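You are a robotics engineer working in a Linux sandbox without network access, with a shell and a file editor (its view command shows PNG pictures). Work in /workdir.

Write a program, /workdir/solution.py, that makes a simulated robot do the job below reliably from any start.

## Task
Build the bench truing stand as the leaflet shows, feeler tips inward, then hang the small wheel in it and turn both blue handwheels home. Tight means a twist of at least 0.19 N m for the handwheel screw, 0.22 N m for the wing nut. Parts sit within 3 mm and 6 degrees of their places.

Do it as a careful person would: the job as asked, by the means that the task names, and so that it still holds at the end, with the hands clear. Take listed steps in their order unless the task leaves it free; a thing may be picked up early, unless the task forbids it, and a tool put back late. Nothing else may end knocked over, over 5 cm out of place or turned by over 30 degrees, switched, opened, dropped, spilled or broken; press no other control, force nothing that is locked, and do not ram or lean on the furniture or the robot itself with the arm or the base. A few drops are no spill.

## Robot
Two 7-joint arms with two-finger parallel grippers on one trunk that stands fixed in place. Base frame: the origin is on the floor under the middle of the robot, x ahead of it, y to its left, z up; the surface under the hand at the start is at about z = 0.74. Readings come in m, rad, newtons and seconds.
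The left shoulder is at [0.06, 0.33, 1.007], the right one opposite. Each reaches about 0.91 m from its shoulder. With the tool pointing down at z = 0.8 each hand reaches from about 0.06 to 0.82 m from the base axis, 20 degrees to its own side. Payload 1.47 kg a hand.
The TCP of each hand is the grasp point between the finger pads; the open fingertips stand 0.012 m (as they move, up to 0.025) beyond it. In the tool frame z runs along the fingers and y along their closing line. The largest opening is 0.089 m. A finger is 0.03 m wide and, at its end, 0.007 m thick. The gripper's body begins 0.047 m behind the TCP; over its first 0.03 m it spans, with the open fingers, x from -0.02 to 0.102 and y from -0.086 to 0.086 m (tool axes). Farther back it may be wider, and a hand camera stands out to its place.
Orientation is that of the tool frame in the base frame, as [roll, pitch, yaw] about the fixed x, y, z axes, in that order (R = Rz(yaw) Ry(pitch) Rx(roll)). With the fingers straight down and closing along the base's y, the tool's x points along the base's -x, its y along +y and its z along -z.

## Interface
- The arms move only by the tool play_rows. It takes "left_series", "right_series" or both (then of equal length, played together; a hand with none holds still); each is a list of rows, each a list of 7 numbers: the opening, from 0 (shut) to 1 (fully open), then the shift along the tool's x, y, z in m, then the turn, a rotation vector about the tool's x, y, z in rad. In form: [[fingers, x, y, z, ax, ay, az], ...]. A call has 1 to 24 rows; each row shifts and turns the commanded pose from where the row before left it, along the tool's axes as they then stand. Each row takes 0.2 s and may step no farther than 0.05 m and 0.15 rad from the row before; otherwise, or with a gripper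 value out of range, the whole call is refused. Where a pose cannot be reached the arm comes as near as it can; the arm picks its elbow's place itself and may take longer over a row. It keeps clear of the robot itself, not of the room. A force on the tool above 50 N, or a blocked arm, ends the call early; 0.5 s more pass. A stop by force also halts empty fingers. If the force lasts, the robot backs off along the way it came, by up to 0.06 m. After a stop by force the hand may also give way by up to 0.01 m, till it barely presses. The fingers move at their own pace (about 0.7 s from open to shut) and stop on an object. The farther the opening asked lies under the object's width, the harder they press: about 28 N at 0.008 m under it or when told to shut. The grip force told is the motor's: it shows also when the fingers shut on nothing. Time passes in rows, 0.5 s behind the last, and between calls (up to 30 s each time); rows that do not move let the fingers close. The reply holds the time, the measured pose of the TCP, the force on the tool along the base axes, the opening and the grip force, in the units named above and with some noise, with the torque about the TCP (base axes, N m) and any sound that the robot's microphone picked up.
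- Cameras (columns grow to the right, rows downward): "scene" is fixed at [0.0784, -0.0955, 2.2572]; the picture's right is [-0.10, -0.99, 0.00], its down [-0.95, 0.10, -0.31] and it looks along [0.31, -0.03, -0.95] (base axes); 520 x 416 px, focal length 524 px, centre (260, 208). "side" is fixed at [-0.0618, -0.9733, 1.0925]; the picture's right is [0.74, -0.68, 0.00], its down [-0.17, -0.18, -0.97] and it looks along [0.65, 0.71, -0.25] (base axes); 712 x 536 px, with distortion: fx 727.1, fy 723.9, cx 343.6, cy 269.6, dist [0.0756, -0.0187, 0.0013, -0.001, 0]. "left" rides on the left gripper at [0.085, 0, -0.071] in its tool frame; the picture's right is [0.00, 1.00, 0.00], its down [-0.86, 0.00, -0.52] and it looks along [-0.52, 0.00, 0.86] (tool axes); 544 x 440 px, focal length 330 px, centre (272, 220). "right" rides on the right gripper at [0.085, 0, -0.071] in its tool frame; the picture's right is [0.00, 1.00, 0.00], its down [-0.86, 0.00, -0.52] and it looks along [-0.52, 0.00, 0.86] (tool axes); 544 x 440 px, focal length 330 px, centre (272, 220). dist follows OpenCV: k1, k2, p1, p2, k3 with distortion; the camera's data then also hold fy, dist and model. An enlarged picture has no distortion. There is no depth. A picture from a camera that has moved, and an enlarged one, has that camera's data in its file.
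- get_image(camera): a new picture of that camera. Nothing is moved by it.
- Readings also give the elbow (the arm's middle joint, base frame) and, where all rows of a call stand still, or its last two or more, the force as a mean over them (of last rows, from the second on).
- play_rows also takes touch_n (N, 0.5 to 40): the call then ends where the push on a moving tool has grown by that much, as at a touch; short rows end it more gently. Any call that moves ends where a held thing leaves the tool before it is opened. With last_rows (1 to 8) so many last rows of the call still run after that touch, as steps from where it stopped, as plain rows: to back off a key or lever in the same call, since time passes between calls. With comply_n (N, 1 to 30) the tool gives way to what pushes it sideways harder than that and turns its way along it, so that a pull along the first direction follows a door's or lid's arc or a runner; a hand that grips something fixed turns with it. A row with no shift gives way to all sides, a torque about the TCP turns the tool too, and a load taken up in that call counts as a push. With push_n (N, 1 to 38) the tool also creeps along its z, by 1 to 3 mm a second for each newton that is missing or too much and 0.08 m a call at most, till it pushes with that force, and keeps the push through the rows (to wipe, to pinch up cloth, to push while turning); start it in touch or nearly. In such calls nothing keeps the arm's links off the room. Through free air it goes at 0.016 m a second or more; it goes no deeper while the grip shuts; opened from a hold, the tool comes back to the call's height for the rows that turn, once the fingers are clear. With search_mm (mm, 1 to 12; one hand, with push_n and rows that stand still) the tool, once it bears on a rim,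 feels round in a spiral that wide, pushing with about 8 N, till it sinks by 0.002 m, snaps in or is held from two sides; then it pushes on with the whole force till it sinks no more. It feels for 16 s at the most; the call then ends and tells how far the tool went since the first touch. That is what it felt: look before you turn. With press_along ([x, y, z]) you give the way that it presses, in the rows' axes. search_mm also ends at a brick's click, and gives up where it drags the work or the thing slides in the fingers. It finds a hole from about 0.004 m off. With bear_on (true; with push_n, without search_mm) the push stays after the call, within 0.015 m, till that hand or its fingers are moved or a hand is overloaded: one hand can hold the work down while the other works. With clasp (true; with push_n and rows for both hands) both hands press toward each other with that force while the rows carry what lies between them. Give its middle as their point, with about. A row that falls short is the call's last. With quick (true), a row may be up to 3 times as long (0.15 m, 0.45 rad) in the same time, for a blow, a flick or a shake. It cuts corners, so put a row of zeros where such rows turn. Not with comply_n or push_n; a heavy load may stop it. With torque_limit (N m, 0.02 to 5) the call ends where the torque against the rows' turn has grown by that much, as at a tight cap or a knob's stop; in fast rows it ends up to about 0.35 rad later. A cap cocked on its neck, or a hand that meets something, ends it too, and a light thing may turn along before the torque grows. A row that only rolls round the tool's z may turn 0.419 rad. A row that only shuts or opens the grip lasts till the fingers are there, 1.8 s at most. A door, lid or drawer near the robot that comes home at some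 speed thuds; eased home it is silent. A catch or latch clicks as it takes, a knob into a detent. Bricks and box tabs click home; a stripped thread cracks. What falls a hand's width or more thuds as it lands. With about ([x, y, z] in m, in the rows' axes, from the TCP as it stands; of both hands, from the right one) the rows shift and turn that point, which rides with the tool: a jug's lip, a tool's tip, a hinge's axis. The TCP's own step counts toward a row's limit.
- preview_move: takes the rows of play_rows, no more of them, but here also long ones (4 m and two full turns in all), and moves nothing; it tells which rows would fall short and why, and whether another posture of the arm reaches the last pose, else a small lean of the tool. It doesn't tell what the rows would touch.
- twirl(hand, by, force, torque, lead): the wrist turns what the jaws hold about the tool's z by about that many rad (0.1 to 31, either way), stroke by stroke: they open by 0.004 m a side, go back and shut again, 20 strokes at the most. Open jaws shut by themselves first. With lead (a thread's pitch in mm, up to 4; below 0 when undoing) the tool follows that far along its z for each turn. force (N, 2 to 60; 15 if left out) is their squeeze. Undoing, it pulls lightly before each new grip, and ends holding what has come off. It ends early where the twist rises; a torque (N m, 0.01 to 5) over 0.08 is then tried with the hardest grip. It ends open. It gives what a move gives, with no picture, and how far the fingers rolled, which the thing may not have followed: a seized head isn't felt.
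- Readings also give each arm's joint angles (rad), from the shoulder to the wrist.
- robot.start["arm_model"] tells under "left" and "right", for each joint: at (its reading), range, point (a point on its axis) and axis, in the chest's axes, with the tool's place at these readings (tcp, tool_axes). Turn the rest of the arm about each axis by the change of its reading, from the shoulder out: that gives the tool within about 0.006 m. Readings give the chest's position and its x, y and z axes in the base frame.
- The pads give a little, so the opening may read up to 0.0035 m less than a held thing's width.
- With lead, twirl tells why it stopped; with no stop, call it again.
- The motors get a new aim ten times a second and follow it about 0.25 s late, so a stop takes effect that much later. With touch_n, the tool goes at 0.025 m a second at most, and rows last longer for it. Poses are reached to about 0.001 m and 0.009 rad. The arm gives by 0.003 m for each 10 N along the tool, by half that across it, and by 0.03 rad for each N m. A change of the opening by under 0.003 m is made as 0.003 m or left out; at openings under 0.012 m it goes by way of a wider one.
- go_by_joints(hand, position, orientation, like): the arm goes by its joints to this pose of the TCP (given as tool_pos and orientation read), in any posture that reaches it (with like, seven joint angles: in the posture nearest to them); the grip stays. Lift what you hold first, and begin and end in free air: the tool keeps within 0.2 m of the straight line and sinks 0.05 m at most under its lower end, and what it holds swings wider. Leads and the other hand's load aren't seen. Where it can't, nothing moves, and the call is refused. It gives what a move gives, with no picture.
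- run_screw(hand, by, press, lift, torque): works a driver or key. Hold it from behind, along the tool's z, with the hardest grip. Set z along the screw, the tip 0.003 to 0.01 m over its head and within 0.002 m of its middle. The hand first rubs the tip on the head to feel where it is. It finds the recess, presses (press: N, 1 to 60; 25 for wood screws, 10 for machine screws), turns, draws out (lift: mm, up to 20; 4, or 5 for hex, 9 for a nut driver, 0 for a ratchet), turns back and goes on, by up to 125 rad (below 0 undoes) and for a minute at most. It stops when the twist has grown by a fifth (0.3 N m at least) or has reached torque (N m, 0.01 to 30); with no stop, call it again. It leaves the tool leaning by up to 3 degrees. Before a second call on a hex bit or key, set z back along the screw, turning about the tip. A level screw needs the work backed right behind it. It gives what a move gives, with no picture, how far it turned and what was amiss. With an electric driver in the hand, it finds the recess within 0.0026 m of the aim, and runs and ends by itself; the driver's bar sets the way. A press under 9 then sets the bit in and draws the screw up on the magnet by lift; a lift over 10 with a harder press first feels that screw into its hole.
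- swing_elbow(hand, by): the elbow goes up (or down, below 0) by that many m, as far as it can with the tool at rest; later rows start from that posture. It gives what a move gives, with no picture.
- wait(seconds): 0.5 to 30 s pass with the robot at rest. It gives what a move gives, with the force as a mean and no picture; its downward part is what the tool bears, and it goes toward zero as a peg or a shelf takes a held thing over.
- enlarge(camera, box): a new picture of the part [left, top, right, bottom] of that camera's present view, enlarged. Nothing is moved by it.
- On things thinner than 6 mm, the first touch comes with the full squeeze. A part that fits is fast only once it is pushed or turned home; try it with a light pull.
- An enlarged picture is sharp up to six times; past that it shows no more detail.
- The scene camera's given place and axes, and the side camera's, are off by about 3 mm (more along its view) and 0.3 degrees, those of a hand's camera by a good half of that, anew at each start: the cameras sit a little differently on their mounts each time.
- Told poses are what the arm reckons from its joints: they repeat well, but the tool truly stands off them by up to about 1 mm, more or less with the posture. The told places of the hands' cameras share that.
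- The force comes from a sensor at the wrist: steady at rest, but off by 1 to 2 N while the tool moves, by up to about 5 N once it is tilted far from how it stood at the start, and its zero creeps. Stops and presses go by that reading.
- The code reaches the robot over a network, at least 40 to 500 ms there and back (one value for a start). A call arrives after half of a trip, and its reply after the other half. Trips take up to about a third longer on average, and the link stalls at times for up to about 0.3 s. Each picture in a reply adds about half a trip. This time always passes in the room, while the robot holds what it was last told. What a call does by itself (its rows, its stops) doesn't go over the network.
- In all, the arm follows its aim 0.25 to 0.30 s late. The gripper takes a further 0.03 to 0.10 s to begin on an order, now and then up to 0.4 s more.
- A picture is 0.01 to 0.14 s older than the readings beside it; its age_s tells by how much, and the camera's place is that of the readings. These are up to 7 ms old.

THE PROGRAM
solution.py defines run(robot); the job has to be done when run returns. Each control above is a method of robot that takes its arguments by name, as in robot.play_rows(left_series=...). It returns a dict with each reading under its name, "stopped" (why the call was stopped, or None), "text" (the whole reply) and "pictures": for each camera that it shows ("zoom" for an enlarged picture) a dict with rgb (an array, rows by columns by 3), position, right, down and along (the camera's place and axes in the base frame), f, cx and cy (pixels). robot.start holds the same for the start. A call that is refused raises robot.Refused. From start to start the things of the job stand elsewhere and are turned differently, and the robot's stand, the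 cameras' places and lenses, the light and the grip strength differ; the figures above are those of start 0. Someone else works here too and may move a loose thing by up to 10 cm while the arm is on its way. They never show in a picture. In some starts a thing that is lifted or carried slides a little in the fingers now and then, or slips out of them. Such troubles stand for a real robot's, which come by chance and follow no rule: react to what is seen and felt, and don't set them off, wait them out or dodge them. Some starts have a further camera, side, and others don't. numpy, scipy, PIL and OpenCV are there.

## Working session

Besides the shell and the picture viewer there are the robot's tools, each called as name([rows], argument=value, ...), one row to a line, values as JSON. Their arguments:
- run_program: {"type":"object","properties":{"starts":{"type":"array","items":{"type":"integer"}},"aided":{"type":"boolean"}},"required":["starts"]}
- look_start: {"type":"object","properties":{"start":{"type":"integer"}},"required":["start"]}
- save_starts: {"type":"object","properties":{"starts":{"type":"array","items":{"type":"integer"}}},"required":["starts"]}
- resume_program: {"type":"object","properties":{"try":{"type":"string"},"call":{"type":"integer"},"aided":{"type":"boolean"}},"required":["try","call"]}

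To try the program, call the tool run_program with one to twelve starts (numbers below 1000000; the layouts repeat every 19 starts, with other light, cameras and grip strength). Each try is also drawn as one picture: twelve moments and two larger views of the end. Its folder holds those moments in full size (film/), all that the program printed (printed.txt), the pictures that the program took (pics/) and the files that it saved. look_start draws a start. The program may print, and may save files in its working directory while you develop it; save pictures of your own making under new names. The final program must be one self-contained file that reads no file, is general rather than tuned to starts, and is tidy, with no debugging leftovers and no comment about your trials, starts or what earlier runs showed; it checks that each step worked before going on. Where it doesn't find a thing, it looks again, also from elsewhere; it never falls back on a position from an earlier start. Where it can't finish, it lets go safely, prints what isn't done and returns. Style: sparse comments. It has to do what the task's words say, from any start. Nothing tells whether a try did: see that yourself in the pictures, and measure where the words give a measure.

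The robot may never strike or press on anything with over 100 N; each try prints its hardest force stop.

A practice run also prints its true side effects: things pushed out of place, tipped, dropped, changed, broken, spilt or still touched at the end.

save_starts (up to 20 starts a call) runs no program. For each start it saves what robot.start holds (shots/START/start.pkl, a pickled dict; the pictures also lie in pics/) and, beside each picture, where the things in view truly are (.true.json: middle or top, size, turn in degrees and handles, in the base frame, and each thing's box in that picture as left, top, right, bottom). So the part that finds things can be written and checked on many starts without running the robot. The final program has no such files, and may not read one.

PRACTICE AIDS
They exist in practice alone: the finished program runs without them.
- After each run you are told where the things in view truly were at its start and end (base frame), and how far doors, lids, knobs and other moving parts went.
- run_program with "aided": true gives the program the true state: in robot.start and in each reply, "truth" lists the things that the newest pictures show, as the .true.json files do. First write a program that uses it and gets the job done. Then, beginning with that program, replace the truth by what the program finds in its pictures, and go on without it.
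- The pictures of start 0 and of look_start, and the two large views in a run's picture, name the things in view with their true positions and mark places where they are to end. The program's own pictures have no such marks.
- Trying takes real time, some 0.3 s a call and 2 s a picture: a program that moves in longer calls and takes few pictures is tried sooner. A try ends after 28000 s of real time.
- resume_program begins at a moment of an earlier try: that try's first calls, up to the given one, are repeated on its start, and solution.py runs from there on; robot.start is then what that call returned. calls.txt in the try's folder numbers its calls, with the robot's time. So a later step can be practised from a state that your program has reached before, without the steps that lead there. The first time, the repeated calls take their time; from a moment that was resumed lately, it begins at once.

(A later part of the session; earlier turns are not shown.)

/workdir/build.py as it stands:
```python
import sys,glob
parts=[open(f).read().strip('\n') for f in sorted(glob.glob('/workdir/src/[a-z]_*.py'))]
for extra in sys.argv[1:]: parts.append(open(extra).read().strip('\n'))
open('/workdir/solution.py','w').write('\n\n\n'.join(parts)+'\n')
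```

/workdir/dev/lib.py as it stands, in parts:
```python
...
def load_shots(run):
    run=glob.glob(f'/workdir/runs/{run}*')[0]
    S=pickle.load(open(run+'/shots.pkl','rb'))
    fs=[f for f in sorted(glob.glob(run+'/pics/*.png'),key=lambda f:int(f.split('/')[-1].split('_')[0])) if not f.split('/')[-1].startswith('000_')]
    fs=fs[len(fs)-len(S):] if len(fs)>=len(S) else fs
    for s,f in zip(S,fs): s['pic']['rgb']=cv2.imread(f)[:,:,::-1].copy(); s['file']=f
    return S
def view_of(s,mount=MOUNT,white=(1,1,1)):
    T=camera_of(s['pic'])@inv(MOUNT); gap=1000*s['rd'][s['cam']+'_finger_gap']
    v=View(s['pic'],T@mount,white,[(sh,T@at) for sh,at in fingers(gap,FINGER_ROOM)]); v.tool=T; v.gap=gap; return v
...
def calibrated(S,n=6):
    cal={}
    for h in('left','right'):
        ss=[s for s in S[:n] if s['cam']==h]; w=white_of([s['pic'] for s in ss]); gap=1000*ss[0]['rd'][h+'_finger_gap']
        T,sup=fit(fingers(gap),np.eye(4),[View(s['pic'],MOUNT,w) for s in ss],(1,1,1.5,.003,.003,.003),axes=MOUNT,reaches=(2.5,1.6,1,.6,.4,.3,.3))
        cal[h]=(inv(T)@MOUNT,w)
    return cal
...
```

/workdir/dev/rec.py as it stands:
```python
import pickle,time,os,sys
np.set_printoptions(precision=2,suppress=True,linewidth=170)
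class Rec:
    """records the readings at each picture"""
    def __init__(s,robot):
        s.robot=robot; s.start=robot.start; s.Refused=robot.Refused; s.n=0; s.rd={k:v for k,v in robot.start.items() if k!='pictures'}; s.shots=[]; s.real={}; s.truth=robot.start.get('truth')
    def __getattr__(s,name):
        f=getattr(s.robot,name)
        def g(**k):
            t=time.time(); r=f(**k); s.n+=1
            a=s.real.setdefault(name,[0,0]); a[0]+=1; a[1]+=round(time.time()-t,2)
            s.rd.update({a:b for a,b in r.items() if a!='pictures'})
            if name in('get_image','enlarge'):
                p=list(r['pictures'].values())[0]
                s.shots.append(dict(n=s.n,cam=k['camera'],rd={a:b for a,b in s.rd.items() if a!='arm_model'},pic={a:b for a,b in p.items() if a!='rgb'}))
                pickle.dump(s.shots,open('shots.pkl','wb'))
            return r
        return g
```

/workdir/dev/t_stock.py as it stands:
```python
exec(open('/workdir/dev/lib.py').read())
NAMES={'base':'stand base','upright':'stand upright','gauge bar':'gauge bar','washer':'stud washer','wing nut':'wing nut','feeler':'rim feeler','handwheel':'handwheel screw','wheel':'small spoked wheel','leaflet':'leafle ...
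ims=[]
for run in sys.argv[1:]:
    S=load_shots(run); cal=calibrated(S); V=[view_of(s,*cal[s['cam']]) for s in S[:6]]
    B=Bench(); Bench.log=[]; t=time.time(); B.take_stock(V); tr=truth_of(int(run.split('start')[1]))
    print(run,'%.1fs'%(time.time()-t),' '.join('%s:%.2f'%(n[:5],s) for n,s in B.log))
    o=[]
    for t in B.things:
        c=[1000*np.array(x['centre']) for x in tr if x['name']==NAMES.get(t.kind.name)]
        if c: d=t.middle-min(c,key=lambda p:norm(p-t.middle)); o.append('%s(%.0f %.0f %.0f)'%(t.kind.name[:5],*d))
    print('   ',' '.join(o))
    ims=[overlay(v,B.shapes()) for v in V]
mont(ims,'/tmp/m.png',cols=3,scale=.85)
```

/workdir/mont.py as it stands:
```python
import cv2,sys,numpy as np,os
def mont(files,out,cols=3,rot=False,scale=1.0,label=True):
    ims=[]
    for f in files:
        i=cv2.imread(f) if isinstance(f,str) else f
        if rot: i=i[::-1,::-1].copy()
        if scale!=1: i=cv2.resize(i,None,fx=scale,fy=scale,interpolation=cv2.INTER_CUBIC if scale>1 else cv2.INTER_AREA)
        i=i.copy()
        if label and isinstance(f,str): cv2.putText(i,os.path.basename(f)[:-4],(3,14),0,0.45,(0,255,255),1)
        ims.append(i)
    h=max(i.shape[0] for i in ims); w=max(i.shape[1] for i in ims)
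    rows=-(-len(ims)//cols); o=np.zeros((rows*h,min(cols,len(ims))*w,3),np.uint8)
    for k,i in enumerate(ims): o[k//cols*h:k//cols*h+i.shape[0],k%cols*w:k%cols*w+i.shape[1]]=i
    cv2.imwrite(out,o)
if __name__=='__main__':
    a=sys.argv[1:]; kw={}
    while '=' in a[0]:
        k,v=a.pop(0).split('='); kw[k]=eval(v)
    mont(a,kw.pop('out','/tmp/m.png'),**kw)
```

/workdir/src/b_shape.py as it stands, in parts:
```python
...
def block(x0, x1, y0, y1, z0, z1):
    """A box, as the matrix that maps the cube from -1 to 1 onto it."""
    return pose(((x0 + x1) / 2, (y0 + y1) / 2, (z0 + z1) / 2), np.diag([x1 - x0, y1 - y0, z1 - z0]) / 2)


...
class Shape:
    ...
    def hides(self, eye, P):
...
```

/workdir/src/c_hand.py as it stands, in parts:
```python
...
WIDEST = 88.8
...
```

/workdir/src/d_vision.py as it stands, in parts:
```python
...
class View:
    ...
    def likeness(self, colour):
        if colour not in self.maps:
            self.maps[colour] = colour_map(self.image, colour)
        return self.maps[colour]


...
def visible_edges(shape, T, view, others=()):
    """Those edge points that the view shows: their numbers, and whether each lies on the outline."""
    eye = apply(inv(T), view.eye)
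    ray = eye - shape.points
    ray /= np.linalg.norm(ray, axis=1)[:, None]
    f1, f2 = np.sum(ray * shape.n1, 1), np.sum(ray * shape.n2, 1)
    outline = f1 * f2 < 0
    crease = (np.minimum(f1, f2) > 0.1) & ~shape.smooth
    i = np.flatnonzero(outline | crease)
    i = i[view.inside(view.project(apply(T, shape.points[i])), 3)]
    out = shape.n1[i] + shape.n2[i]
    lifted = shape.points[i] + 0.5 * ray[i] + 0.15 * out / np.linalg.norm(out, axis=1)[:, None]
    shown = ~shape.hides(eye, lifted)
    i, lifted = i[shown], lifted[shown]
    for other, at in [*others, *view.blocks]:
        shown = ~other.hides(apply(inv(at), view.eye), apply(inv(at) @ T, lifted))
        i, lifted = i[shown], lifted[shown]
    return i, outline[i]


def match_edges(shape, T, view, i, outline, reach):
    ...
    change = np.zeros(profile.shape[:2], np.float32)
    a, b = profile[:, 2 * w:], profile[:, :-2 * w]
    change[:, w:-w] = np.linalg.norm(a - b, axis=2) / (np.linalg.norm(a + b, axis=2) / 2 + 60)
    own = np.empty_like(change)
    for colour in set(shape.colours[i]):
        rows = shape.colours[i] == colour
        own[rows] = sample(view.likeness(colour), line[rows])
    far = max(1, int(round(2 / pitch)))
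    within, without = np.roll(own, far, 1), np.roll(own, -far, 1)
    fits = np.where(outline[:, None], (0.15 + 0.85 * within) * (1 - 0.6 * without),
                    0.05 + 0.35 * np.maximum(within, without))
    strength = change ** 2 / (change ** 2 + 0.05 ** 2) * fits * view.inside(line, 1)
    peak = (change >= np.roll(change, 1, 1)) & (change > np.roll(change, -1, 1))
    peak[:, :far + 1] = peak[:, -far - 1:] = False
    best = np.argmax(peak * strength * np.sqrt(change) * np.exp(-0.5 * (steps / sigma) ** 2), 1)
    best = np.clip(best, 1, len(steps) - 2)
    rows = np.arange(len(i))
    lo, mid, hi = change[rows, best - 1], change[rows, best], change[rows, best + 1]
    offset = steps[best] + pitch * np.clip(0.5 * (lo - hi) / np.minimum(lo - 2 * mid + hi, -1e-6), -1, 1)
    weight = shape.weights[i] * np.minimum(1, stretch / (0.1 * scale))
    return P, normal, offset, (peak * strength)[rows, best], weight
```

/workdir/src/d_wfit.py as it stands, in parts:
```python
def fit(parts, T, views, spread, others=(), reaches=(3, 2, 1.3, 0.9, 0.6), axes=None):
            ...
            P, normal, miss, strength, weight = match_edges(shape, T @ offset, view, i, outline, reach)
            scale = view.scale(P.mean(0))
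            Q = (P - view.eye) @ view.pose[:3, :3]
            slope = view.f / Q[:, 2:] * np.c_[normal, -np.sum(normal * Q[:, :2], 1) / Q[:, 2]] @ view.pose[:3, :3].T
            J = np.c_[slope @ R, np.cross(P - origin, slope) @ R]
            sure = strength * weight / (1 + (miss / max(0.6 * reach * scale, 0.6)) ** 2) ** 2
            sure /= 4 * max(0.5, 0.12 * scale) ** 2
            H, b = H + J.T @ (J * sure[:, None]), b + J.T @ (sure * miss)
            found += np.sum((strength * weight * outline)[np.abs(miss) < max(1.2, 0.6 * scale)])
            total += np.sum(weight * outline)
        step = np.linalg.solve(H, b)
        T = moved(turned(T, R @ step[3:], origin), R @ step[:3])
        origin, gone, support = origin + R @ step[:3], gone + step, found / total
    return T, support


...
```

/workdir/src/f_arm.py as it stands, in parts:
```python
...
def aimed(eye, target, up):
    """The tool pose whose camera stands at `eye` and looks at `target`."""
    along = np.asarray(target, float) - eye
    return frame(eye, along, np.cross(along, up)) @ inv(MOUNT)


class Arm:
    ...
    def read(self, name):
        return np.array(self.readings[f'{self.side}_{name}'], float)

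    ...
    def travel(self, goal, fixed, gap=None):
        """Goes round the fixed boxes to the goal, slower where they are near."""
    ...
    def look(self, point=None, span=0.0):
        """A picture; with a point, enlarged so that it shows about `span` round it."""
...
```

View /workdir/start0/pics/000_scene.png

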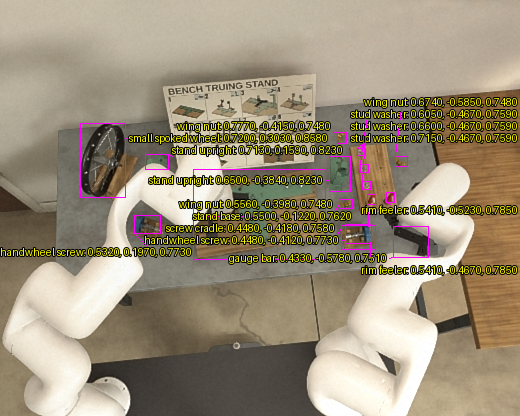

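View /workdir/start0/pics/000_side.png

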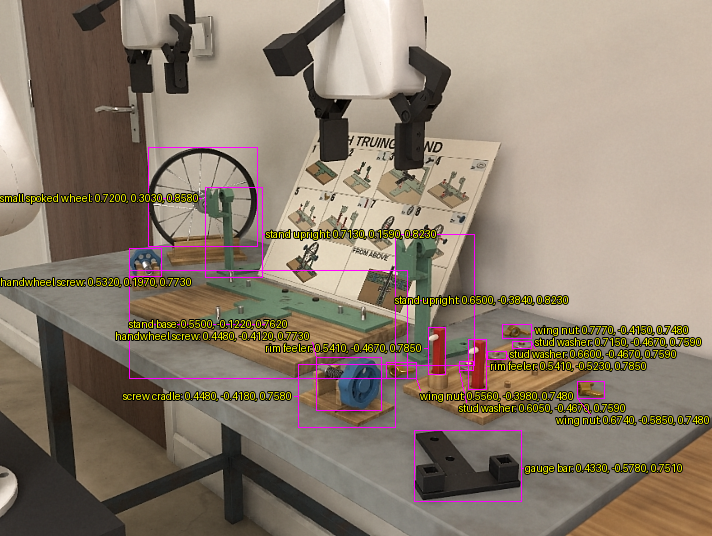

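```bash
cd /workdir; time python3 dev/t_stock.py 007_start1; cat show_truth.py; ls shots shots/0 shots/0/pics; cat runs/007_start0/printed.txt | head -50
```

```text
007_start1 32.8s base:0.69 leafl:0.60 uprig:0.48 uprig:0.46 handw:0.46 gauge:0.49 wing :0.40
    base(-0 -0 0) leafl(-20 -1 -2) uprig(-0 0 -0) uprig(1 1 -0) handw(-1 0 -0) gauge(1 0 -0) wing (0 -1 -0)
import json,glob,sys,pickle
def truth(s):
    seen={}
    for f in sorted(glob.glob(f'/workdir/shots/{s}/pics/*.true.json')):
        for t in json.load(open(f))['things']:
            seen[(t['name'],tuple(t.get('centre',t.get('top',[]))))]=t
    return [seen[k] for k in sorted(seen)]
if __name__=='__main__':
  for s in sys.argv[1:]:
    d=pickle.load(open(f'shots/{s}/start.pkl','rb'))
    print('=== start',s, d['left_tool_pos'][:3],d['right_tool_pos'], 'side' in d['pictures'])
    o={}
    for t in truth(s):
        o.setdefault(t['name'],[]).append('(%d %d %d)'%(t['centre'][0]*1000,t['centre'][1]*1000,t['yaw']))
    print('; '.join(k.split()[-1]+''.join(v) for k,v in o.items() if k not in('stud washer',)))
shots:
0
1
10
11
12
13
14
15
16
17
18
2
3
4
5
6
7
8
9

shots/0:
pics
start.pkl

shots/0/pics:
000_left.json
000_left.png
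000_left.true.json
000_right.json
000_right.png
000_right.true.json
000_scene.json
000_scene.png
000_scene.true.json
000_side.json
000_side.png
000_side.true.json
right [-0.3   0.5  -0.17] 0.0046 [-0.43 -0.93 -0.06  2.65  0.11  0.81 -0.09] 4.4
left [-0.88  0.36 -0.5 ] 0.0012 [ 0.34 -0.47  0.26  2.42  0.24  0.48 -0.17] 4.6
left [-0.51  0.53 -0.6 ] 0.0046 [ 0.04 -0.68  0.1   2.56  0.1   0.58 -0.08] 2.3
left [-0.72  1.04  0.09] 0.0044 [-0.24 -1.04 -0.11  2.72  0.03  0.78 -0.03] 2.5
right [ 0.26  0.39 -0.03] 0.0011 [-0.2  -0.51  0.05  2.47  0.2   0.48 -0.14] 2.2
right [-0.46  0.25  0.53] 0.0062 [ 0.02 -0.73  0.33  2.56  0.2   0.62 -0.14] 2.2
{'preview_move': [6, 2.06], 'play_rows': [6, 15.879999999999999], 'get_image': [6, 4.0600000000000005]} 22.248350620269775 1798407931.1254272
real	0m34.609s
user	0m35.455s
sys	0m0.230s
```

View /tmp/m.png

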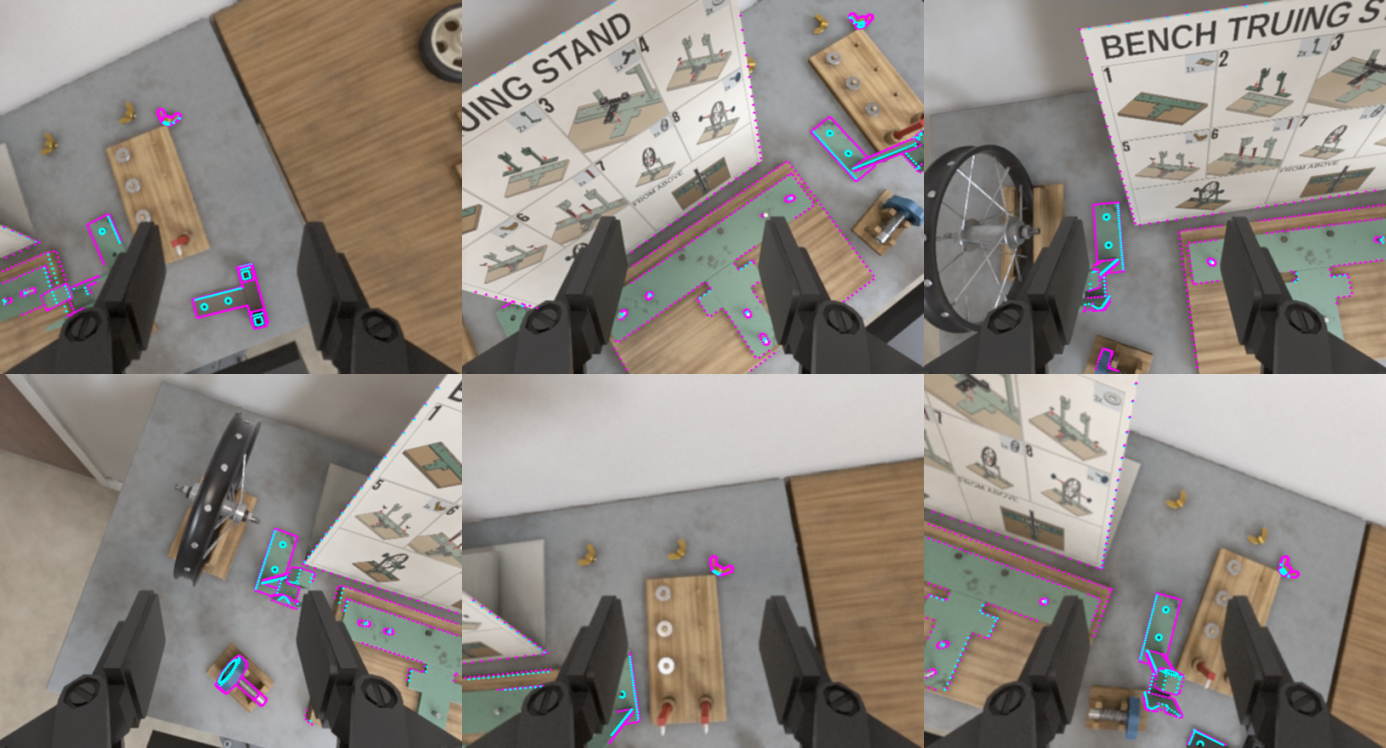

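```bash
cd /workdir; cat > dev/x2.py <<'E'
def run(robot):
    robot=Rec(robot); t0=time.time()
    rd=dict(robot.start)
    L,R=Arm(robot,'left',rd),Arm(robot,'right',rd)
    unknown=np.array([block(150,1200,-1200,1200,0,970),block(560,1200,-1200,1200,0,1020),block(720,1200,-1200,1200,0,2000)])
    def view(a,eye,tg):
        o=R if a is L else L
        T=aimed(np.array(eye,float),tg,np.array(eye)-a.chain.shoulder)
        try: a.travel(T,np.concatenate([unknown,o.hull]),WIDEST)
        except Trouble as e: print(eye,e)
        a.look()
    view(R,(400,-500,1200),(400,-480,740))
    view(L,(470,30,1200),(490,0,740))
    view(L,(520,270,1200),(580,290,740))
    view(L,(410,420,1200),(410,390,740))
    view(R,(540,-200,1200),(600,-240,740))
    view(R,(420,-270,1200),(400,-290,740))
    view(R,(560,-450,1200),(620,-460,740))
E
python3 build.py dev/rec.py dev/x2.py
```

```text
(no output)
```

run_program(starts=[4,5,6,7,8,9,10,11,12,13], aided=true)

```text
start 4: the program ran to its end; ended at 25 s after 23 calls; force stops 0; side effects: none; picture: runs/008_start4/film.png
truly, at the start (base frame, m): stand base middle [0.421, 0.112, 0.762], turned -90.0 degrees; stand upright middle [0.611, -0.175, 0.823], turned 0.0 degrees; stand upright middle [0.524, 0.386, 0.823], turned 24.0 degrees; stud washer middle [0.615, -0.267, 0.759], turned -90.0 degrees; stud washer middle [0.56, -0.267, 0.759], turned -90.0 degrees; stud washer middle [0.505, -0.267, 0.759], turned -90.0 degrees; gauge bar middle [0.334, -0.401, 0.751], turned 36.0 degrees; rim feeler middle [0.441, -0.323, 0.785], turned 0.0 degrees; rim feeler middle [0.441, -0.267, 0.785], turned 0.0 degrees; small spoked wheel middle [0.464, 0.528, 0.858], turned 175.0 degrees; wing nut middle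 [0.646, -0.378, 0.748], turned -168.0 degrees; wing nut middle [0.427, -0.224, 0.748], turned 131.0 degrees; wing nut middle [0.67, -0.242, 0.748], turned -71.0 degrees; handwheel screw middle [0.309, -0.152, 0.773], turned -179.0 degrees; handwheel screw middle [0.35, 0.369, 0.773], turned 3.0 degrees; leaflet middle [0.656, 0.11, 0.873], turned -87.0 degrees
truly, at the end (base frame, m): stand base middle [0.421, 0.112, 0.762], turned -90.0 degrees; stand upright middle [0.611, -0.175, 0.823], turned 0.0 degrees; stand upright middle [0.524, 0.386, 0.823], turned 24.0 degrees; stud washer middle [0.615, -0.267, 0.759], turned -90.0 degrees; stud washer middle [0.56, -0.267, 0.759], turned -90.0 degrees; stud washer middle [0.505, -0.267, 0.759], turned -90.0 degrees; gauge bar middle [0.334, -0.401, 0.751], turned 36.0 degrees; rim feeler middle [0.441, -0.323, 0.785], turned 0.0 degrees; rim feeler middle [0.441, -0.267, 0.785], turned 0.0 degrees; small spoked wheel middle [0.464, 0.528, 0.858], turned 175.0 degrees; wing nut middle [0.646, -0.378, 0.748], turned -168.0 degrees; wing nut middle [0.427, -0.224, 0.748], turned 131.0 degrees; wing nut middle [0.67, -0.242, 0.748], turned -71.0 degrees; handwheel screw middle [0.309, -0.152, 0.773], turned -179.0 degrees; handwheel screw middle [0.35, 0.369, 0.773], turned 3.0 degrees; screw cradle middle [0.351, 0.376, 0.758], turned 85.0 degrees

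start 5: the program ran to its end; ended at 25 s after 23 calls; force stops 0; side effects: none; picture: runs/008_start5/film.png
truly, at the start (base frame, m): stand base middle [0.419, 0.001, 0.762], turned -85.0 degrees; stand upright middle [0.546, -0.3, 0.823], turned 2.0 degrees; stand upright middle [0.658, 0.243, 0.823], turned 1.0 degrees; stud washer middle [0.615, -0.367, 0.759], turned -90.0 degrees; stud washer middle [0.56, -0.367, 0.759], turned -90.0 degrees; stud washer middle [0.505, -0.367, 0.759], turned -90.0 degrees; gauge bar middle [0.337, -0.418, 0.751], turned 73.0 degrees; rim feeler middle [0.441, -0.423, 0.785], turned 0.0 degrees; rim feeler middle [0.441, -0.367, 0.785], turned 0.0 degrees; small spoked wheel middle [0.537, 0.407, 0.858], turned -157.0 degrees; wing nut middle [0.432, -0.493, 0.748], turned 69.0 degrees; wing nut middle [0.425, -0.27, 0.748], turned 79.0 degrees; wing nut middle [0.687, -0.314, 0.748], turned -165.0 degrees; handwheel screw middle [0.331, -0.269, 0.773], turned 167.0 degrees; handwheel screw middle [0.361, 0.269, 0.773], turned 5.0 degrees; screw cradle middle [0.328, -0.275, 0.758], turned -110.0 degrees
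truly, at the end (base frame, m): stand base middle [0.419, 0.001, 0.762], turned -85.0 degrees; stand upright middle [0.546, -0.3, 0.823], turned 2.0 degrees; stand upright middle [0.658, 0.243, 0.823], turned 1.0 degrees; stud washer middle [0.615, -0.367, 0.759], turned -90.0 degrees; stud washer middle [0.56, -0.367, 0.759], turned -90.0 degrees; stud washer middle [0.505, -0.367, 0.759], turned -90.0 degrees; gauge bar middle [0.337, -0.418, 0.751], turned 73.0 degrees; rim feeler middle [0.441, -0.423, 0.785], turned 0.0 degrees; rim feeler middle [0.441, -0.367, 0.785], turned 0.0 degrees; small spoked wheel middle [0.537, 0.407, 0.858], turned -157.0 degrees; wing nut middle [0.432, -0.493, 0.748], turned 69.0 degrees; wing nut middle [0.425, -0.27, 0.748], turned 79.0 degrees; wing nut middle [0.687, -0.314, 0.748], turned -165.0 degrees; handwheel screw middle [0.331, -0.269, 0.773], turned 167.0 degrees; handwheel screw middle [0.361, 0.269, 0.773], turned 5.0 degrees; wing nut board middle [0.53, -0.395, 0.754], turned -90.0 degrees

start 6: the program ran to its end; ended at 27 s after 24 calls; force stops 0; side effects: none; picture: runs/008_start6/film.png
truly, at the start (base frame, m): stand base middle [0.486, 0.09, 0.762], turned 80.0 degrees; stand upright middle [0.597, -0.175, 0.823], turned 9.0 degrees; stand upright middle [0.646, 0.34, 0.823], turned 2.0 degrees; stud washer middle [0.666, -0.265, 0.759], turned -87.0 degrees; stud washer middle [0.611, -0.267, 0.759], turned -87.0 degrees; stud washer middle [0.556, -0.27, 0.759], turned -87.0 degrees; gauge bar middle [0.383, -0.338, 0.751], turned -56.0 degrees; rim feeler middle [0.495, -0.329, 0.785], turned 3.0 degrees; rim feeler middle [0.493, -0.273, 0.785], turned 3.0 degrees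; small spoked wheel middle [0.682, 0.489, 0.858], turned 177.0 degrees; wing nut middle [0.707, -0.162, 0.748], turned -127.0 degrees; wing nut middle [0.569, -0.396, 0.748], turned -138.0 degrees; wing nut middle [0.486, -0.219, 0.748], turned -134.0 degrees; handwheel screw middle [0.356, -0.183, 0.773], turned -176.0 degrees; handwheel screw middle [0.487, 0.428, 0.773], turned -9.0 degrees; screw cradle middle [0.355, -0.19, 0.758], turned -93.0 degrees
truly, at the end (base frame, m): stand base middle [0.486, 0.09, 0.762], turned 80.0 degrees; stand upright middle [0.597, -0.175, 0.823], turned 9.0 degrees; stand upright middle [0.646, 0.34, 0.823], turned 2.0 degrees; stud washer middle [0.666, -0.265, 0.759], turned -87.0 degrees; stud washer middle [0.611, -0.267, 0.759], turned -87.0 degrees; stud washer middle [0.556, -0.27, 0.759], turned -87.0 degrees; gauge bar middle [0.383, -0.338, 0.751], turned -56.0 degrees; rim feeler middle [0.495, -0.329, 0.785], turned 3.0 degrees; rim feeler middle [0.493, -0.273, 0.785], turned 3.0 degrees; small spoked wheel middle [0.682, 0.489, 0.858], turned 177.0 degrees; wing nut middle [0.707, -0.162, 0.748], turned -127.0 degrees; wing nut middle [0.569, -0.396, 0.748], turned -138.0 degrees; wing nut middle [0.486, -0.219, 0.748], turned -134.0 degrees; handwheel screw middle [0.356, -0.183, 0.773], turned -176.0 degrees; handwheel screw middle [0.487, 0.428, 0.773], turned -9.0 degrees; screw cradle middle [0.489, 0.435, 0.758], turned 73.0 degrees

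start 7: the program ran to its end; ended at 27 s after 23 calls; force stops 0; side effects: none; picture: runs/008_start7/film.png
truly, at the start (base frame, m): stand base middle [0.442, -0.053, 0.762], turned -90.0 degrees; stand upright middle [0.549, -0.324, 0.823], turned -4.0 degrees; stand upright middle [0.54, 0.243, 0.823], turned 3.0 degrees; stud washer middle [0.612, -0.449, 0.759], turned -100.0 degrees; stud washer middle [0.558, -0.44, 0.759], turned -100.0 degrees; stud washer middle [0.504, -0.43, 0.759], turned -100.0 degrees; gauge bar middle [0.325, -0.517, 0.751], turned -9.0 degrees; rim feeler middle [0.431, -0.474, 0.785], turned -10.0 degrees; rim feeler middle [0.441, -0.418, 0.785], turned -10.0 degrees; small spoked wheel middle [0.563, 0.372, 0.858], turned -162.0 degrees; wing nut middle [0.685, -0.504, 0.748], turned -20.0 degrees; wing nut middle [0.449, -0.291, 0.748], turned -69.0 degrees; wing nut middle [0.711, -0.45, 0.748], turned 11.0 degrees; handwheel screw middle [0.342, -0.379, 0.773], turned -151.0 degrees; handwheel screw middle [0.352, 0.21, 0.773], turned -1.0 degrees; wing nut board middle [0.523, -0.462, 0.754], turned -100.0 degrees
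truly, at the end (base frame, m): stand base middle [0.442, -0.053, 0.762], turned -90.0 degrees; stand upright middle [0.549, -0.324, 0.823], turned -4.0 degrees; stand upright middle [0.54, 0.243, 0.823], turned 3.0 degrees; stud washer middle [0.612, -0.449, 0.759], turned -100.0 degrees; stud washer middle [0.558, -0.44, 0.759], turned -100.0 degrees; stud washer middle [0.504, -0.43, 0.759], turned -100.0 degrees; gauge bar middle [0.325, -0.517, 0.751], turned -9.0 degrees; rim feeler middle [0.431, -0.474, 0.785], turned -10.0 degrees; rim feeler middle [0.441, -0.418, 0.785], turned -10.0 degrees; small spoked wheel middle [0.563, 0.372, 0.858], turned -162.0 degrees; wing nut middle [0.685, -0.504, 0.748], turned -20.0 degrees; wing nut middle [0.449, -0.291, 0.748], turned -69.0 degrees; wing nut middle [0.711, -0.45, 0.748], turned 11.0 degrees; handwheel screw middle [0.342, -0.379, 0.773], turned -151.0 degrees; handwheel screw middle [0.352, 0.21, 0.773], turned -1.0 degrees; wing nut board middle [0.523, -0.462, 0.754], turned -100.0 degrees

start 8: the program ran to its end; ended at 28 s after 23 calls; force stops 0; side effects: none; picture: runs/008_start8/film.png
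truly, at the start (base frame, m): stand base middle [0.409, 0.041, 0.762], turned -90.0 degrees; stand upright middle [0.55, -0.232, 0.823], turned 11.0 degrees; stand upright middle [0.521, 0.317, 0.823], turned -6.0 degrees; stud washer middle [0.619, -0.319, 0.759], turned -63.0 degrees; stud washer middle [0.57, -0.344, 0.759], turned -63.0 degrees; stud washer middle [0.521, -0.369, 0.759], turned -63.0 degrees; gauge bar middle [0.316, -0.371, 0.751], turned 1.0 degrees; rim feeler middle [0.49, -0.449, 0.785], turned 27.0 degrees; rim feeler middle [0.465, -0.399, 0.785], turned 27.0 degrees; small spoked wheel middle [0.478, 0.469, 0.858], turned 147.0 degrees; wing nut middle [0.457, -0.345, 0.748], turned 80.0 degrees; wing nut middle [0.687, -0.362, 0.748], turned -78.0 degrees; wing nut middle [0.353, -0.468, 0.748], turned 6.0 degrees; handwheel screw middle [0.276, -0.221, 0.773], turned 168.0 degrees; handwheel screw middle [0.288, 0.32, 0.773], turned 28.0 degrees; leaflet middle [0.643, 0.049, 0.873], turned -91.0 degrees
truly, at the end (base frame, m): stand base middle [0.409, 0.041, 0.762], turned -90.0 degrees; stand upright middle [0.55, -0.232, 0.823], turned 11.0 degrees; stand upright middle [0.521, 0.317, 0.823], turned -6.0 degrees; stud washer middle [0.619, -0.319, 0.759], turned -63.0 degrees; stud washer middle [0.57, -0.344, 0.759], turned -63.0 degrees; stud washer middle [0.521, -0.369, 0.759], turned -63.0 degrees; gauge bar middle [0.316, -0.371, 0.751], turned 1.0 degrees; rim feeler middle [0.49, -0.449, 0.785], turned 27.0 degrees; rim feeler middle [0.465, -0.399, 0.785], turned 27.0 degrees; small spoked wheel middle [0.478, 0.469, 0.858], turned 147.0 degrees; wing nut middle [0.457, -0.345, 0.748], turned 80.0 degrees; wing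 nut middle [0.687, -0.362, 0.748], turned -78.0 degrees; wing nut middle [0.353, -0.468, 0.748], turned 6.0 degrees; handwheel screw middle [0.276, -0.221, 0.773], turned 168.0 degrees; handwheel screw middle [0.288, 0.32, 0.773], turned 28.0 degrees; wing nut board middle [0.556, -0.383, 0.754], turned -63.0 degrees

start 9: the program ran to its end; ended at 29 s after 23 calls; force stops 0; side effects: none; picture: runs/008_start9/film.png
truly, at the start (base frame, m): stand base middle [0.523, 0.107, 0.762], turned -89.0 degrees; stand upright middle [0.544, -0.141, 0.823], turned 7.0 degrees; stand upright middle [0.613, 0.351, 0.823], turned 4.0 degrees; stud washer middle [0.665, -0.267, 0.759], turned -90.0 degrees; stud washer middle [0.61, -0.267, 0.759], turned -90.0 degrees; stud washer middle [0.555, -0.267, 0.759], turned -90.0 degrees; gauge bar middle [0.388, -0.345, 0.751], turned -108.0 degrees; rim feeler middle [0.491, -0.323, 0.785], turned 0.0 degrees; rim feeler middle [0.491, -0.267, 0.785], turned 0.0 degrees; small spoked wheel middle [0.62, 0.472, 0.858], turned 170.0 degrees; wing nut middle [0.505, -0.381, 0.748], turned 8.0 degrees; wing nut middle [0.731, -0.201, 0.748], turned -88.0 degrees; wing nut middle [0.587, -0.213, 0.748], turned -178.0 degrees; handwheel screw middle [0.369, -0.199, 0.773], turned -163.0 degrees; handwheel screw middle [0.395, 0.375, 0.773], turned 3.0 degrees; screw cradle middle [0.37, -0.206, 0.758], turned -81.0 degrees
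truly, at the end (base frame, m): stand base middle [0.523, 0.107, 0.762], turned -89.0 degrees; stand upright middle [0.544, -0.141, 0.823], turned 7.0 degrees; stand upright middle [0.613, 0.351, 0.823], turned 4.0 degrees; stud washer middle [0.665, -0.267, 0.759], turned -90.0 degrees; stud washer middle [0.61, -0.267, 0.759], turned -90.0 degrees; stud washer middle [0.555, -0.267, 0.759], turned -90.0 degrees; gauge bar middle [0.388, -0.345, 0.751], turned -108.0 degrees; rim feeler middle [0.491, -0.323, 0.785], turned 0.0 degrees; rim feeler middle [0.491, -0.267, 0.785], turned 0.0 degrees; small spoked wheel middle [0.62, 0.472, 0.858], turned 170.0 degrees; wing nut middle [0.505, -0.381, 0.748], turned 8.0 degrees; wing nut middle [0.731, -0.201, 0.748], turned -88.0 degrees; wing nut middle [0.587, -0.213, 0.748], turned -178.0 degrees; handwheel screw middle [0.369, -0.199, 0.773], turned -163.0 degrees; handwheel screw middle [0.395, 0.375, 0.773], turned 3.0 degrees; screw cradle middle [0.397, 0.381, 0.758], turned 85.0 degrees

start 10: the program ran to its end; ended at 27 s after 24 calls; force stops 0; side effects: none; picture: runs/008_start10/film.png
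truly, at the start (base frame, m): stand base middle [0.567, -0.022, 0.762], turned -87.0 degrees; stand upright middle [0.687, -0.286, 0.823], turned 7.0 degrees; stand upright middle [0.58, 0.277, 0.823], turned 5.0 degrees; stud washer middle [0.715, -0.367, 0.759], turned -90.0 degrees; stud washer middle [0.66, -0.367, 0.759], turned -90.0 degrees; stud washer middle [0.605, -0.367, 0.759], turned -90.0 degrees; gauge bar middle [0.433, -0.442, 0.751], turned 112.0 degrees; rim feeler middle [0.541, -0.423, 0.785], turned 0.0 degrees; rim feeler middle [0.541, -0.367, 0.785], turned 0.0 degrees; small spoked wheel middle [0.61, 0.416, 0.858], turned -168.0 degrees; wing nut middle [0.815, -0.289, 0.748], turned -74.0 degrees; wing nut middle [0.534, -0.321, 0.748], turned -152.0 degrees; wing nut middle [0.783, -0.365, 0.748], turned -164.0 degrees; handwheel screw middle [0.426, -0.31, 0.773], turned -171.0 degrees; handwheel screw middle [0.427, 0.243, 0.773], turned 18.0 degrees; screw cradle middle [0.426, -0.316, 0.758], turned -88.0 degrees
truly, at the end (base frame, m): stand base middle [0.567, -0.022, 0.762], turned -87.0 degrees; stand upright middle [0.687, -0.286, 0.823], turned 7.0 degrees; stand upright middle [0.58, 0.277, 0.823], turned 5.0 degrees; stud washer middle [0.715, -0.367, 0.759], turned -90.0 degrees; stud washer middle [0.66, -0.367, 0.759], turned -90.0 degrees; stud washer middle [0.605, -0.367, 0.759], turned -90.0 degrees; gauge bar middle [0.433, -0.442, 0.751], turned 112.0 degrees; rim feeler middle [0.541, -0.423, 0.785], turned 0.0 degrees; rim feeler middle [0.541, -0.367, 0.785], turned 0.0 degrees; small spoked wheel middle [0.61, 0.416, 0.858], turned -168.0 degrees; wing nut middle [0.815, -0.289, 0.748], turned -74.0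 degrees; wing nut middle [0.534, -0.321, 0.748], turned -152.0 degrees; wing nut middle [0.783, -0.365, 0.748], turned -164.0 degrees; handwheel screw middle [0.426, -0.31, 0.773], turned -171.0 degrees; handwheel screw middle [0.427, 0.243, 0.773], turned 18.0 degrees; wing nut board middle [0.63, -0.395, 0.754], turned -90.0 degrees

start 11: the program ran to its end; ended at 27 s after 24 calls; force stops 0; side effects: none; picture: runs/008_start11/film.png
truly, at the start (base frame, m): stand base middle [0.449, 0.017, 0.762], turned -92.0 degrees; stand upright middle [0.549, -0.217, 0.823], turned -4.0 degrees; stand upright middle [0.5, 0.27, 0.823], turned 21.0 degrees; stud washer middle [0.586, -0.332, 0.759], turned -86.0 degrees; stud washer middle [0.531, -0.336, 0.759], turned -86.0 degrees; stud washer middle [0.476, -0.339, 0.759], turned -86.0 degrees; gauge bar middle [0.318, -0.402, 0.751], turned -1.0 degrees; rim feeler middle [0.416, -0.399, 0.785], turned 4.0 degrees; rim feeler middle [0.412, -0.343, 0.785], turned 4.0 degrees; small spoked wheel middle [0.555, 0.456, 0.858], turned -148.0 degrees; wing nut middle [0.528, -0.471, 0.748], turned -157.0 degrees; wing nut middle [0.443, -0.225, 0.748], turned 179.0 degrees; wing nut middle [0.651, -0.252, 0.748], turned -116.0 degrees; handwheel screw middle [0.307, -0.238, 0.773], turned -169.0 degrees; handwheel screw middle [0.327, 0.291, 0.773], turned 14.0 degrees; wing nut board middle [0.503, -0.365, 0.754], turned -86.0 degrees
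truly, at the end (base frame, m): stand base middle [0.449, 0.017, 0.762], turned -92.0 degrees; stand upright middle [0.549, -0.217, 0.823], turned -4.0 degrees; stand upright middle [0.5, 0.27, 0.823], turned 21.0 degrees; stud washer middle [0.586, -0.332, 0.759], turned -86.0 degrees; stud washer middle [0.531, -0.336, 0.759], turned -86.0 degrees; stud washer middle [0.476, -0.339, 0.759], turned -86.0 degrees; gauge bar middle [0.318, -0.402, 0.751], turned -1.0 degrees; rim feeler middle [0.416, -0.399, 0.785], turned 4.0 degrees; rim feeler middle [0.412, -0.343, 0.785], turned 4.0 degrees; small spoked wheel middle [0.555, 0.456, 0.858], turned -148.0 degrees; wing nut middle [0.528, -0.471, 0.748], turned -157.0 degrees; wing nut middle [0.443, -0.225, 0.748], turned 179.0 degrees; wing nut middle [0.651, -0.252, 0.748], turned -116.0 degrees; handwheel screw middle [0.307, -0.238, 0.773], turned -169.0 degrees; handwheel screw middle [0.327, 0.291, 0.773], turned 14.0 degrees; wing nut board middle [0.503, -0.365, 0.754], turned -86.0 degrees

start 12: the program ran to its end; ended at 31 s after 24 calls; force stops 0; side effects: none; picture: runs/008_start12/film.png
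truly, at the start (base frame, m): stand base middle [0.559, 0.017, 0.762], turned -90.0 degrees; stand upright middle [0.664, -0.213, 0.823], turned 2.0 degrees; stand upright middle [0.603, 0.256, 0.823], turned -10.0 degrees; stud washer middle [0.715, -0.317, 0.759], turned -90.0 degrees; stud washer middle [0.66, -0.317, 0.759], turned -90.0 degrees; stud washer middle [0.605, -0.317, 0.759], turned -90.0 degrees; gauge bar middle [0.434, -0.448, 0.751], turned -13.0 degrees; rim feeler middle [0.541, -0.373, 0.785], turned 0.0 degrees; rim feeler middle [0.541, -0.317, 0.785], turned 0.0 degrees; small spoked wheel middle [0.628, 0.468, 0.858], turned -152.0 degrees; wing nut middle [0.692, -0.44, 0.748], turned 43.0 degrees; wing nut middle [0.812, -0.34, 0.748], turned -85.0 degrees; wing nut middle [0.6, -0.273, 0.748], turned -149.0 degrees; handwheel screw middle [0.435, -0.271, 0.773], turned 151.0 degrees; handwheel screw middle [0.445, 0.282, 0.773], turned -16.0 degrees; screw cradle middle [0.431, -0.276, 0.758], turned -126.0 degrees
truly, at the end (base frame, m): stand base middle [0.559, 0.017, 0.762], turned -90.0 degrees; stand upright middle [0.664, -0.213, 0.823], turned 2.0 degrees; stand upright middle [0.603, 0.256, 0.823], turned -10.0 degrees; stud washer middle [0.715, -0.317, 0.759], turned -90.0 degrees; stud washer middle [0.66, -0.317, 0.759], turned -90.0 degrees; stud washer middle [0.605, -0.317, 0.759], turned -90.0 degrees; gauge bar middle [0.434, -0.448, 0.751], turned -13.0 degrees; rim feeler middle [0.541, -0.373, 0.785], turned 0.0 degrees; rim feeler middle [0.541, -0.317, 0.785], turned 0.0 degrees; small spoked wheel middle [0.628, 0.468, 0.858], turned -152.0 degrees; wing nut middle [0.692, -0.44, 0.748], turned 43.0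 degrees; wing nut middle [0.812, -0.34, 0.748], turned -85.0 degrees; wing nut middle [0.6, -0.273, 0.748], turned -149.0 degrees; handwheel screw middle [0.435, -0.271, 0.773], turned 151.0 degrees; handwheel screw middle [0.445, 0.282, 0.773], turned -16.0 degrees; wing nut board middle [0.63, -0.345, 0.754], turned -90.0 degrees

start 13: the program ran to its end; ended at 23 s after 21 calls; force stops 0; side effects: none; picture: runs/008_start13/film.png
truly, at the start (base frame, m): stand base middle [0.418, -0.009, 0.762], turned -79.0 degrees; stand upright middle [0.483, -0.256, 0.823], turned 0.0 degrees; stand upright middle [0.569, 0.237, 0.823], turned 1.0 degrees; stud washer middle [0.656, -0.359, 0.759], turned -82.0 degrees; stud washer middle [0.601, -0.368, 0.759], turned -82.0 degrees; stud washer middle [0.547, -0.376, 0.759], turned -82.0 degrees; gauge bar middle [0.346, -0.424, 0.751], turned 10.0 degrees; rim feeler middle [0.492, -0.44, 0.785], turned 8.0 degrees; rim feeler middle [0.484, -0.385, 0.785], turned 8.0 degrees; small spoked wheel middle [0.615, 0.358, 0.858], turned -169.0 degrees; wing nut middle [0.57, -0.511, 0.748], turned 98.0 degrees; wing nut middle [0.649, -0.278, 0.748], turned 77.0 degrees; wing nut middle [0.455, -0.508, 0.748], turned -5.0 degrees; handwheel screw middle [0.326, -0.286, 0.773], turned 178.0 degrees; handwheel screw middle [0.342, 0.263, 0.773], turned 32.0 degrees; wing nut board middle [0.576, -0.4, 0.754], turned -82.0 degrees
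truly, at the end (base frame, m): stand base middle [0.418, -0.009, 0.762], turned -79.0 degrees; stand upright middle [0.483, -0.256, 0.823], turned 0.0 degrees; stand upright middle [0.569, 0.237, 0.823], turned 1.0 degrees; stud washer middle [0.656, -0.359, 0.759], turned -82.0 degrees; stud washer middle [0.601, -0.368, 0.759], turned -82.0 degrees; stud washer middle [0.547, -0.376, 0.759], turned -82.0 degrees; gauge bar middle [0.346, -0.424, 0.751], turned 10.0 degrees; rim feeler middle [0.492, -0.44, 0.785], turned 8.0 degrees; rim feeler middle [0.484, -0.385, 0.785], turned 8.0 degrees; small spoked wheel middle [0.615, 0.358, 0.858], turned -169.0 degrees; wing nut middle [0.57, -0.511, 0.748], turned 98.0 degrees; wing nut middle [0.649, -0.278, 0.748], turned 77.0 degrees; wing nut middle [0.455, -0.508, 0.748], turned -5.0 degrees; handwheel screw middle [0.326, -0.286, 0.773], turned 178.0 degrees; handwheel screw middle [0.342, 0.263, 0.773], turned 32.0 degrees; wing nut board middle [0.576, -0.4, 0.754], turned -82.0 degrees
```

```bash
cd /workdir; cat runs/008_start*/printed.txt | head; python3 - <<'E'
import re
s=open('src/d_vision.py').read()
s=s.replace('''    """Those edge points that the view shows: their numbers, and whether each lies on the outline."""''','''    """The numbers of the edge points in view, and for each 0 on a crease, 1 before the thing itself, 2 on its outline."""''')
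s=s.replace('''    return i, outline[i]
''','''    behind = lifted - 2 * shape.radius * ray[i]
    return i, outline[i] * (2 - shape.hides(eye, behind + (lifted - shape.points[i])))
''')
s=s.replace('''    within, without = np.roll(own, far, 1), np.roll(own, -far, 1)
    fits = np.where(outline[:, None], (0.15 + 0.85 * within) * (1 - 0.6 * without),
                    0.05 + 0.35 * np.maximum(within, without))
''','''    within, without = np.roll(own, far, 1), np.roll(own, -far, 1)
    plain = (outline == 2) & ~np.isin(shape.colours[i], ('any', 'steel'))
    fits = np.where(outline[:, None], (0.15 + 0.85 * within) * (1 - 0.6 * without * plain[:, None]),
                    0.05 + 0.35 * np.maximum(within, without))
    fits[outline == 1] *= 0.7
''')
open('src/d_vision.py','w').write(s)
s=open('src/d_wfit.py').read()
s=s.replace("np.sum((strength * weight * outline)[","np.sum((strength * weight * (outline == 2))[").replace("np.sum(weight * outline)","np.sum(weight * (outline == 2))")
open('src/d_wfit.py','w').write(s)
E
cat > dev/t_maps.py <<'E'
exec(open('/workdir/dev/lib.py').read())
ims=[]
for a in sys.argv[1:]:
    run,k=a.split(':'); S=load_shots(run); cal=calibrated(S,7); v=view_of(S[int(k)],*cal[S[int(k)]['cam']])
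    ims.append(np.clip(v.image,0,255).astype(np.uint8)[:,:,::-1])
    o=np.zeros(v.image.shape,np.float32)
    for c,col in dict(green=(0,255,0),red=(0,0,255),blue=(255,80,0),brass=(0,255,255),wood=(30,70,120),black=(200,200,200)).items(): o+=v.likeness(c)[...,None]*col
    ims.append(np.clip(o,0,255).astype(np.uint8))
mont(ims,'/tmp/m.png',cols=4,scale=.65)
E
python3 dev/t_maps.py 008_start4:0 008_start5:3 008_start6:5 008_start7:2 008_start8:0 008_start9:5 008_start10:3 008_start11:6
```

```text
(no output)
```

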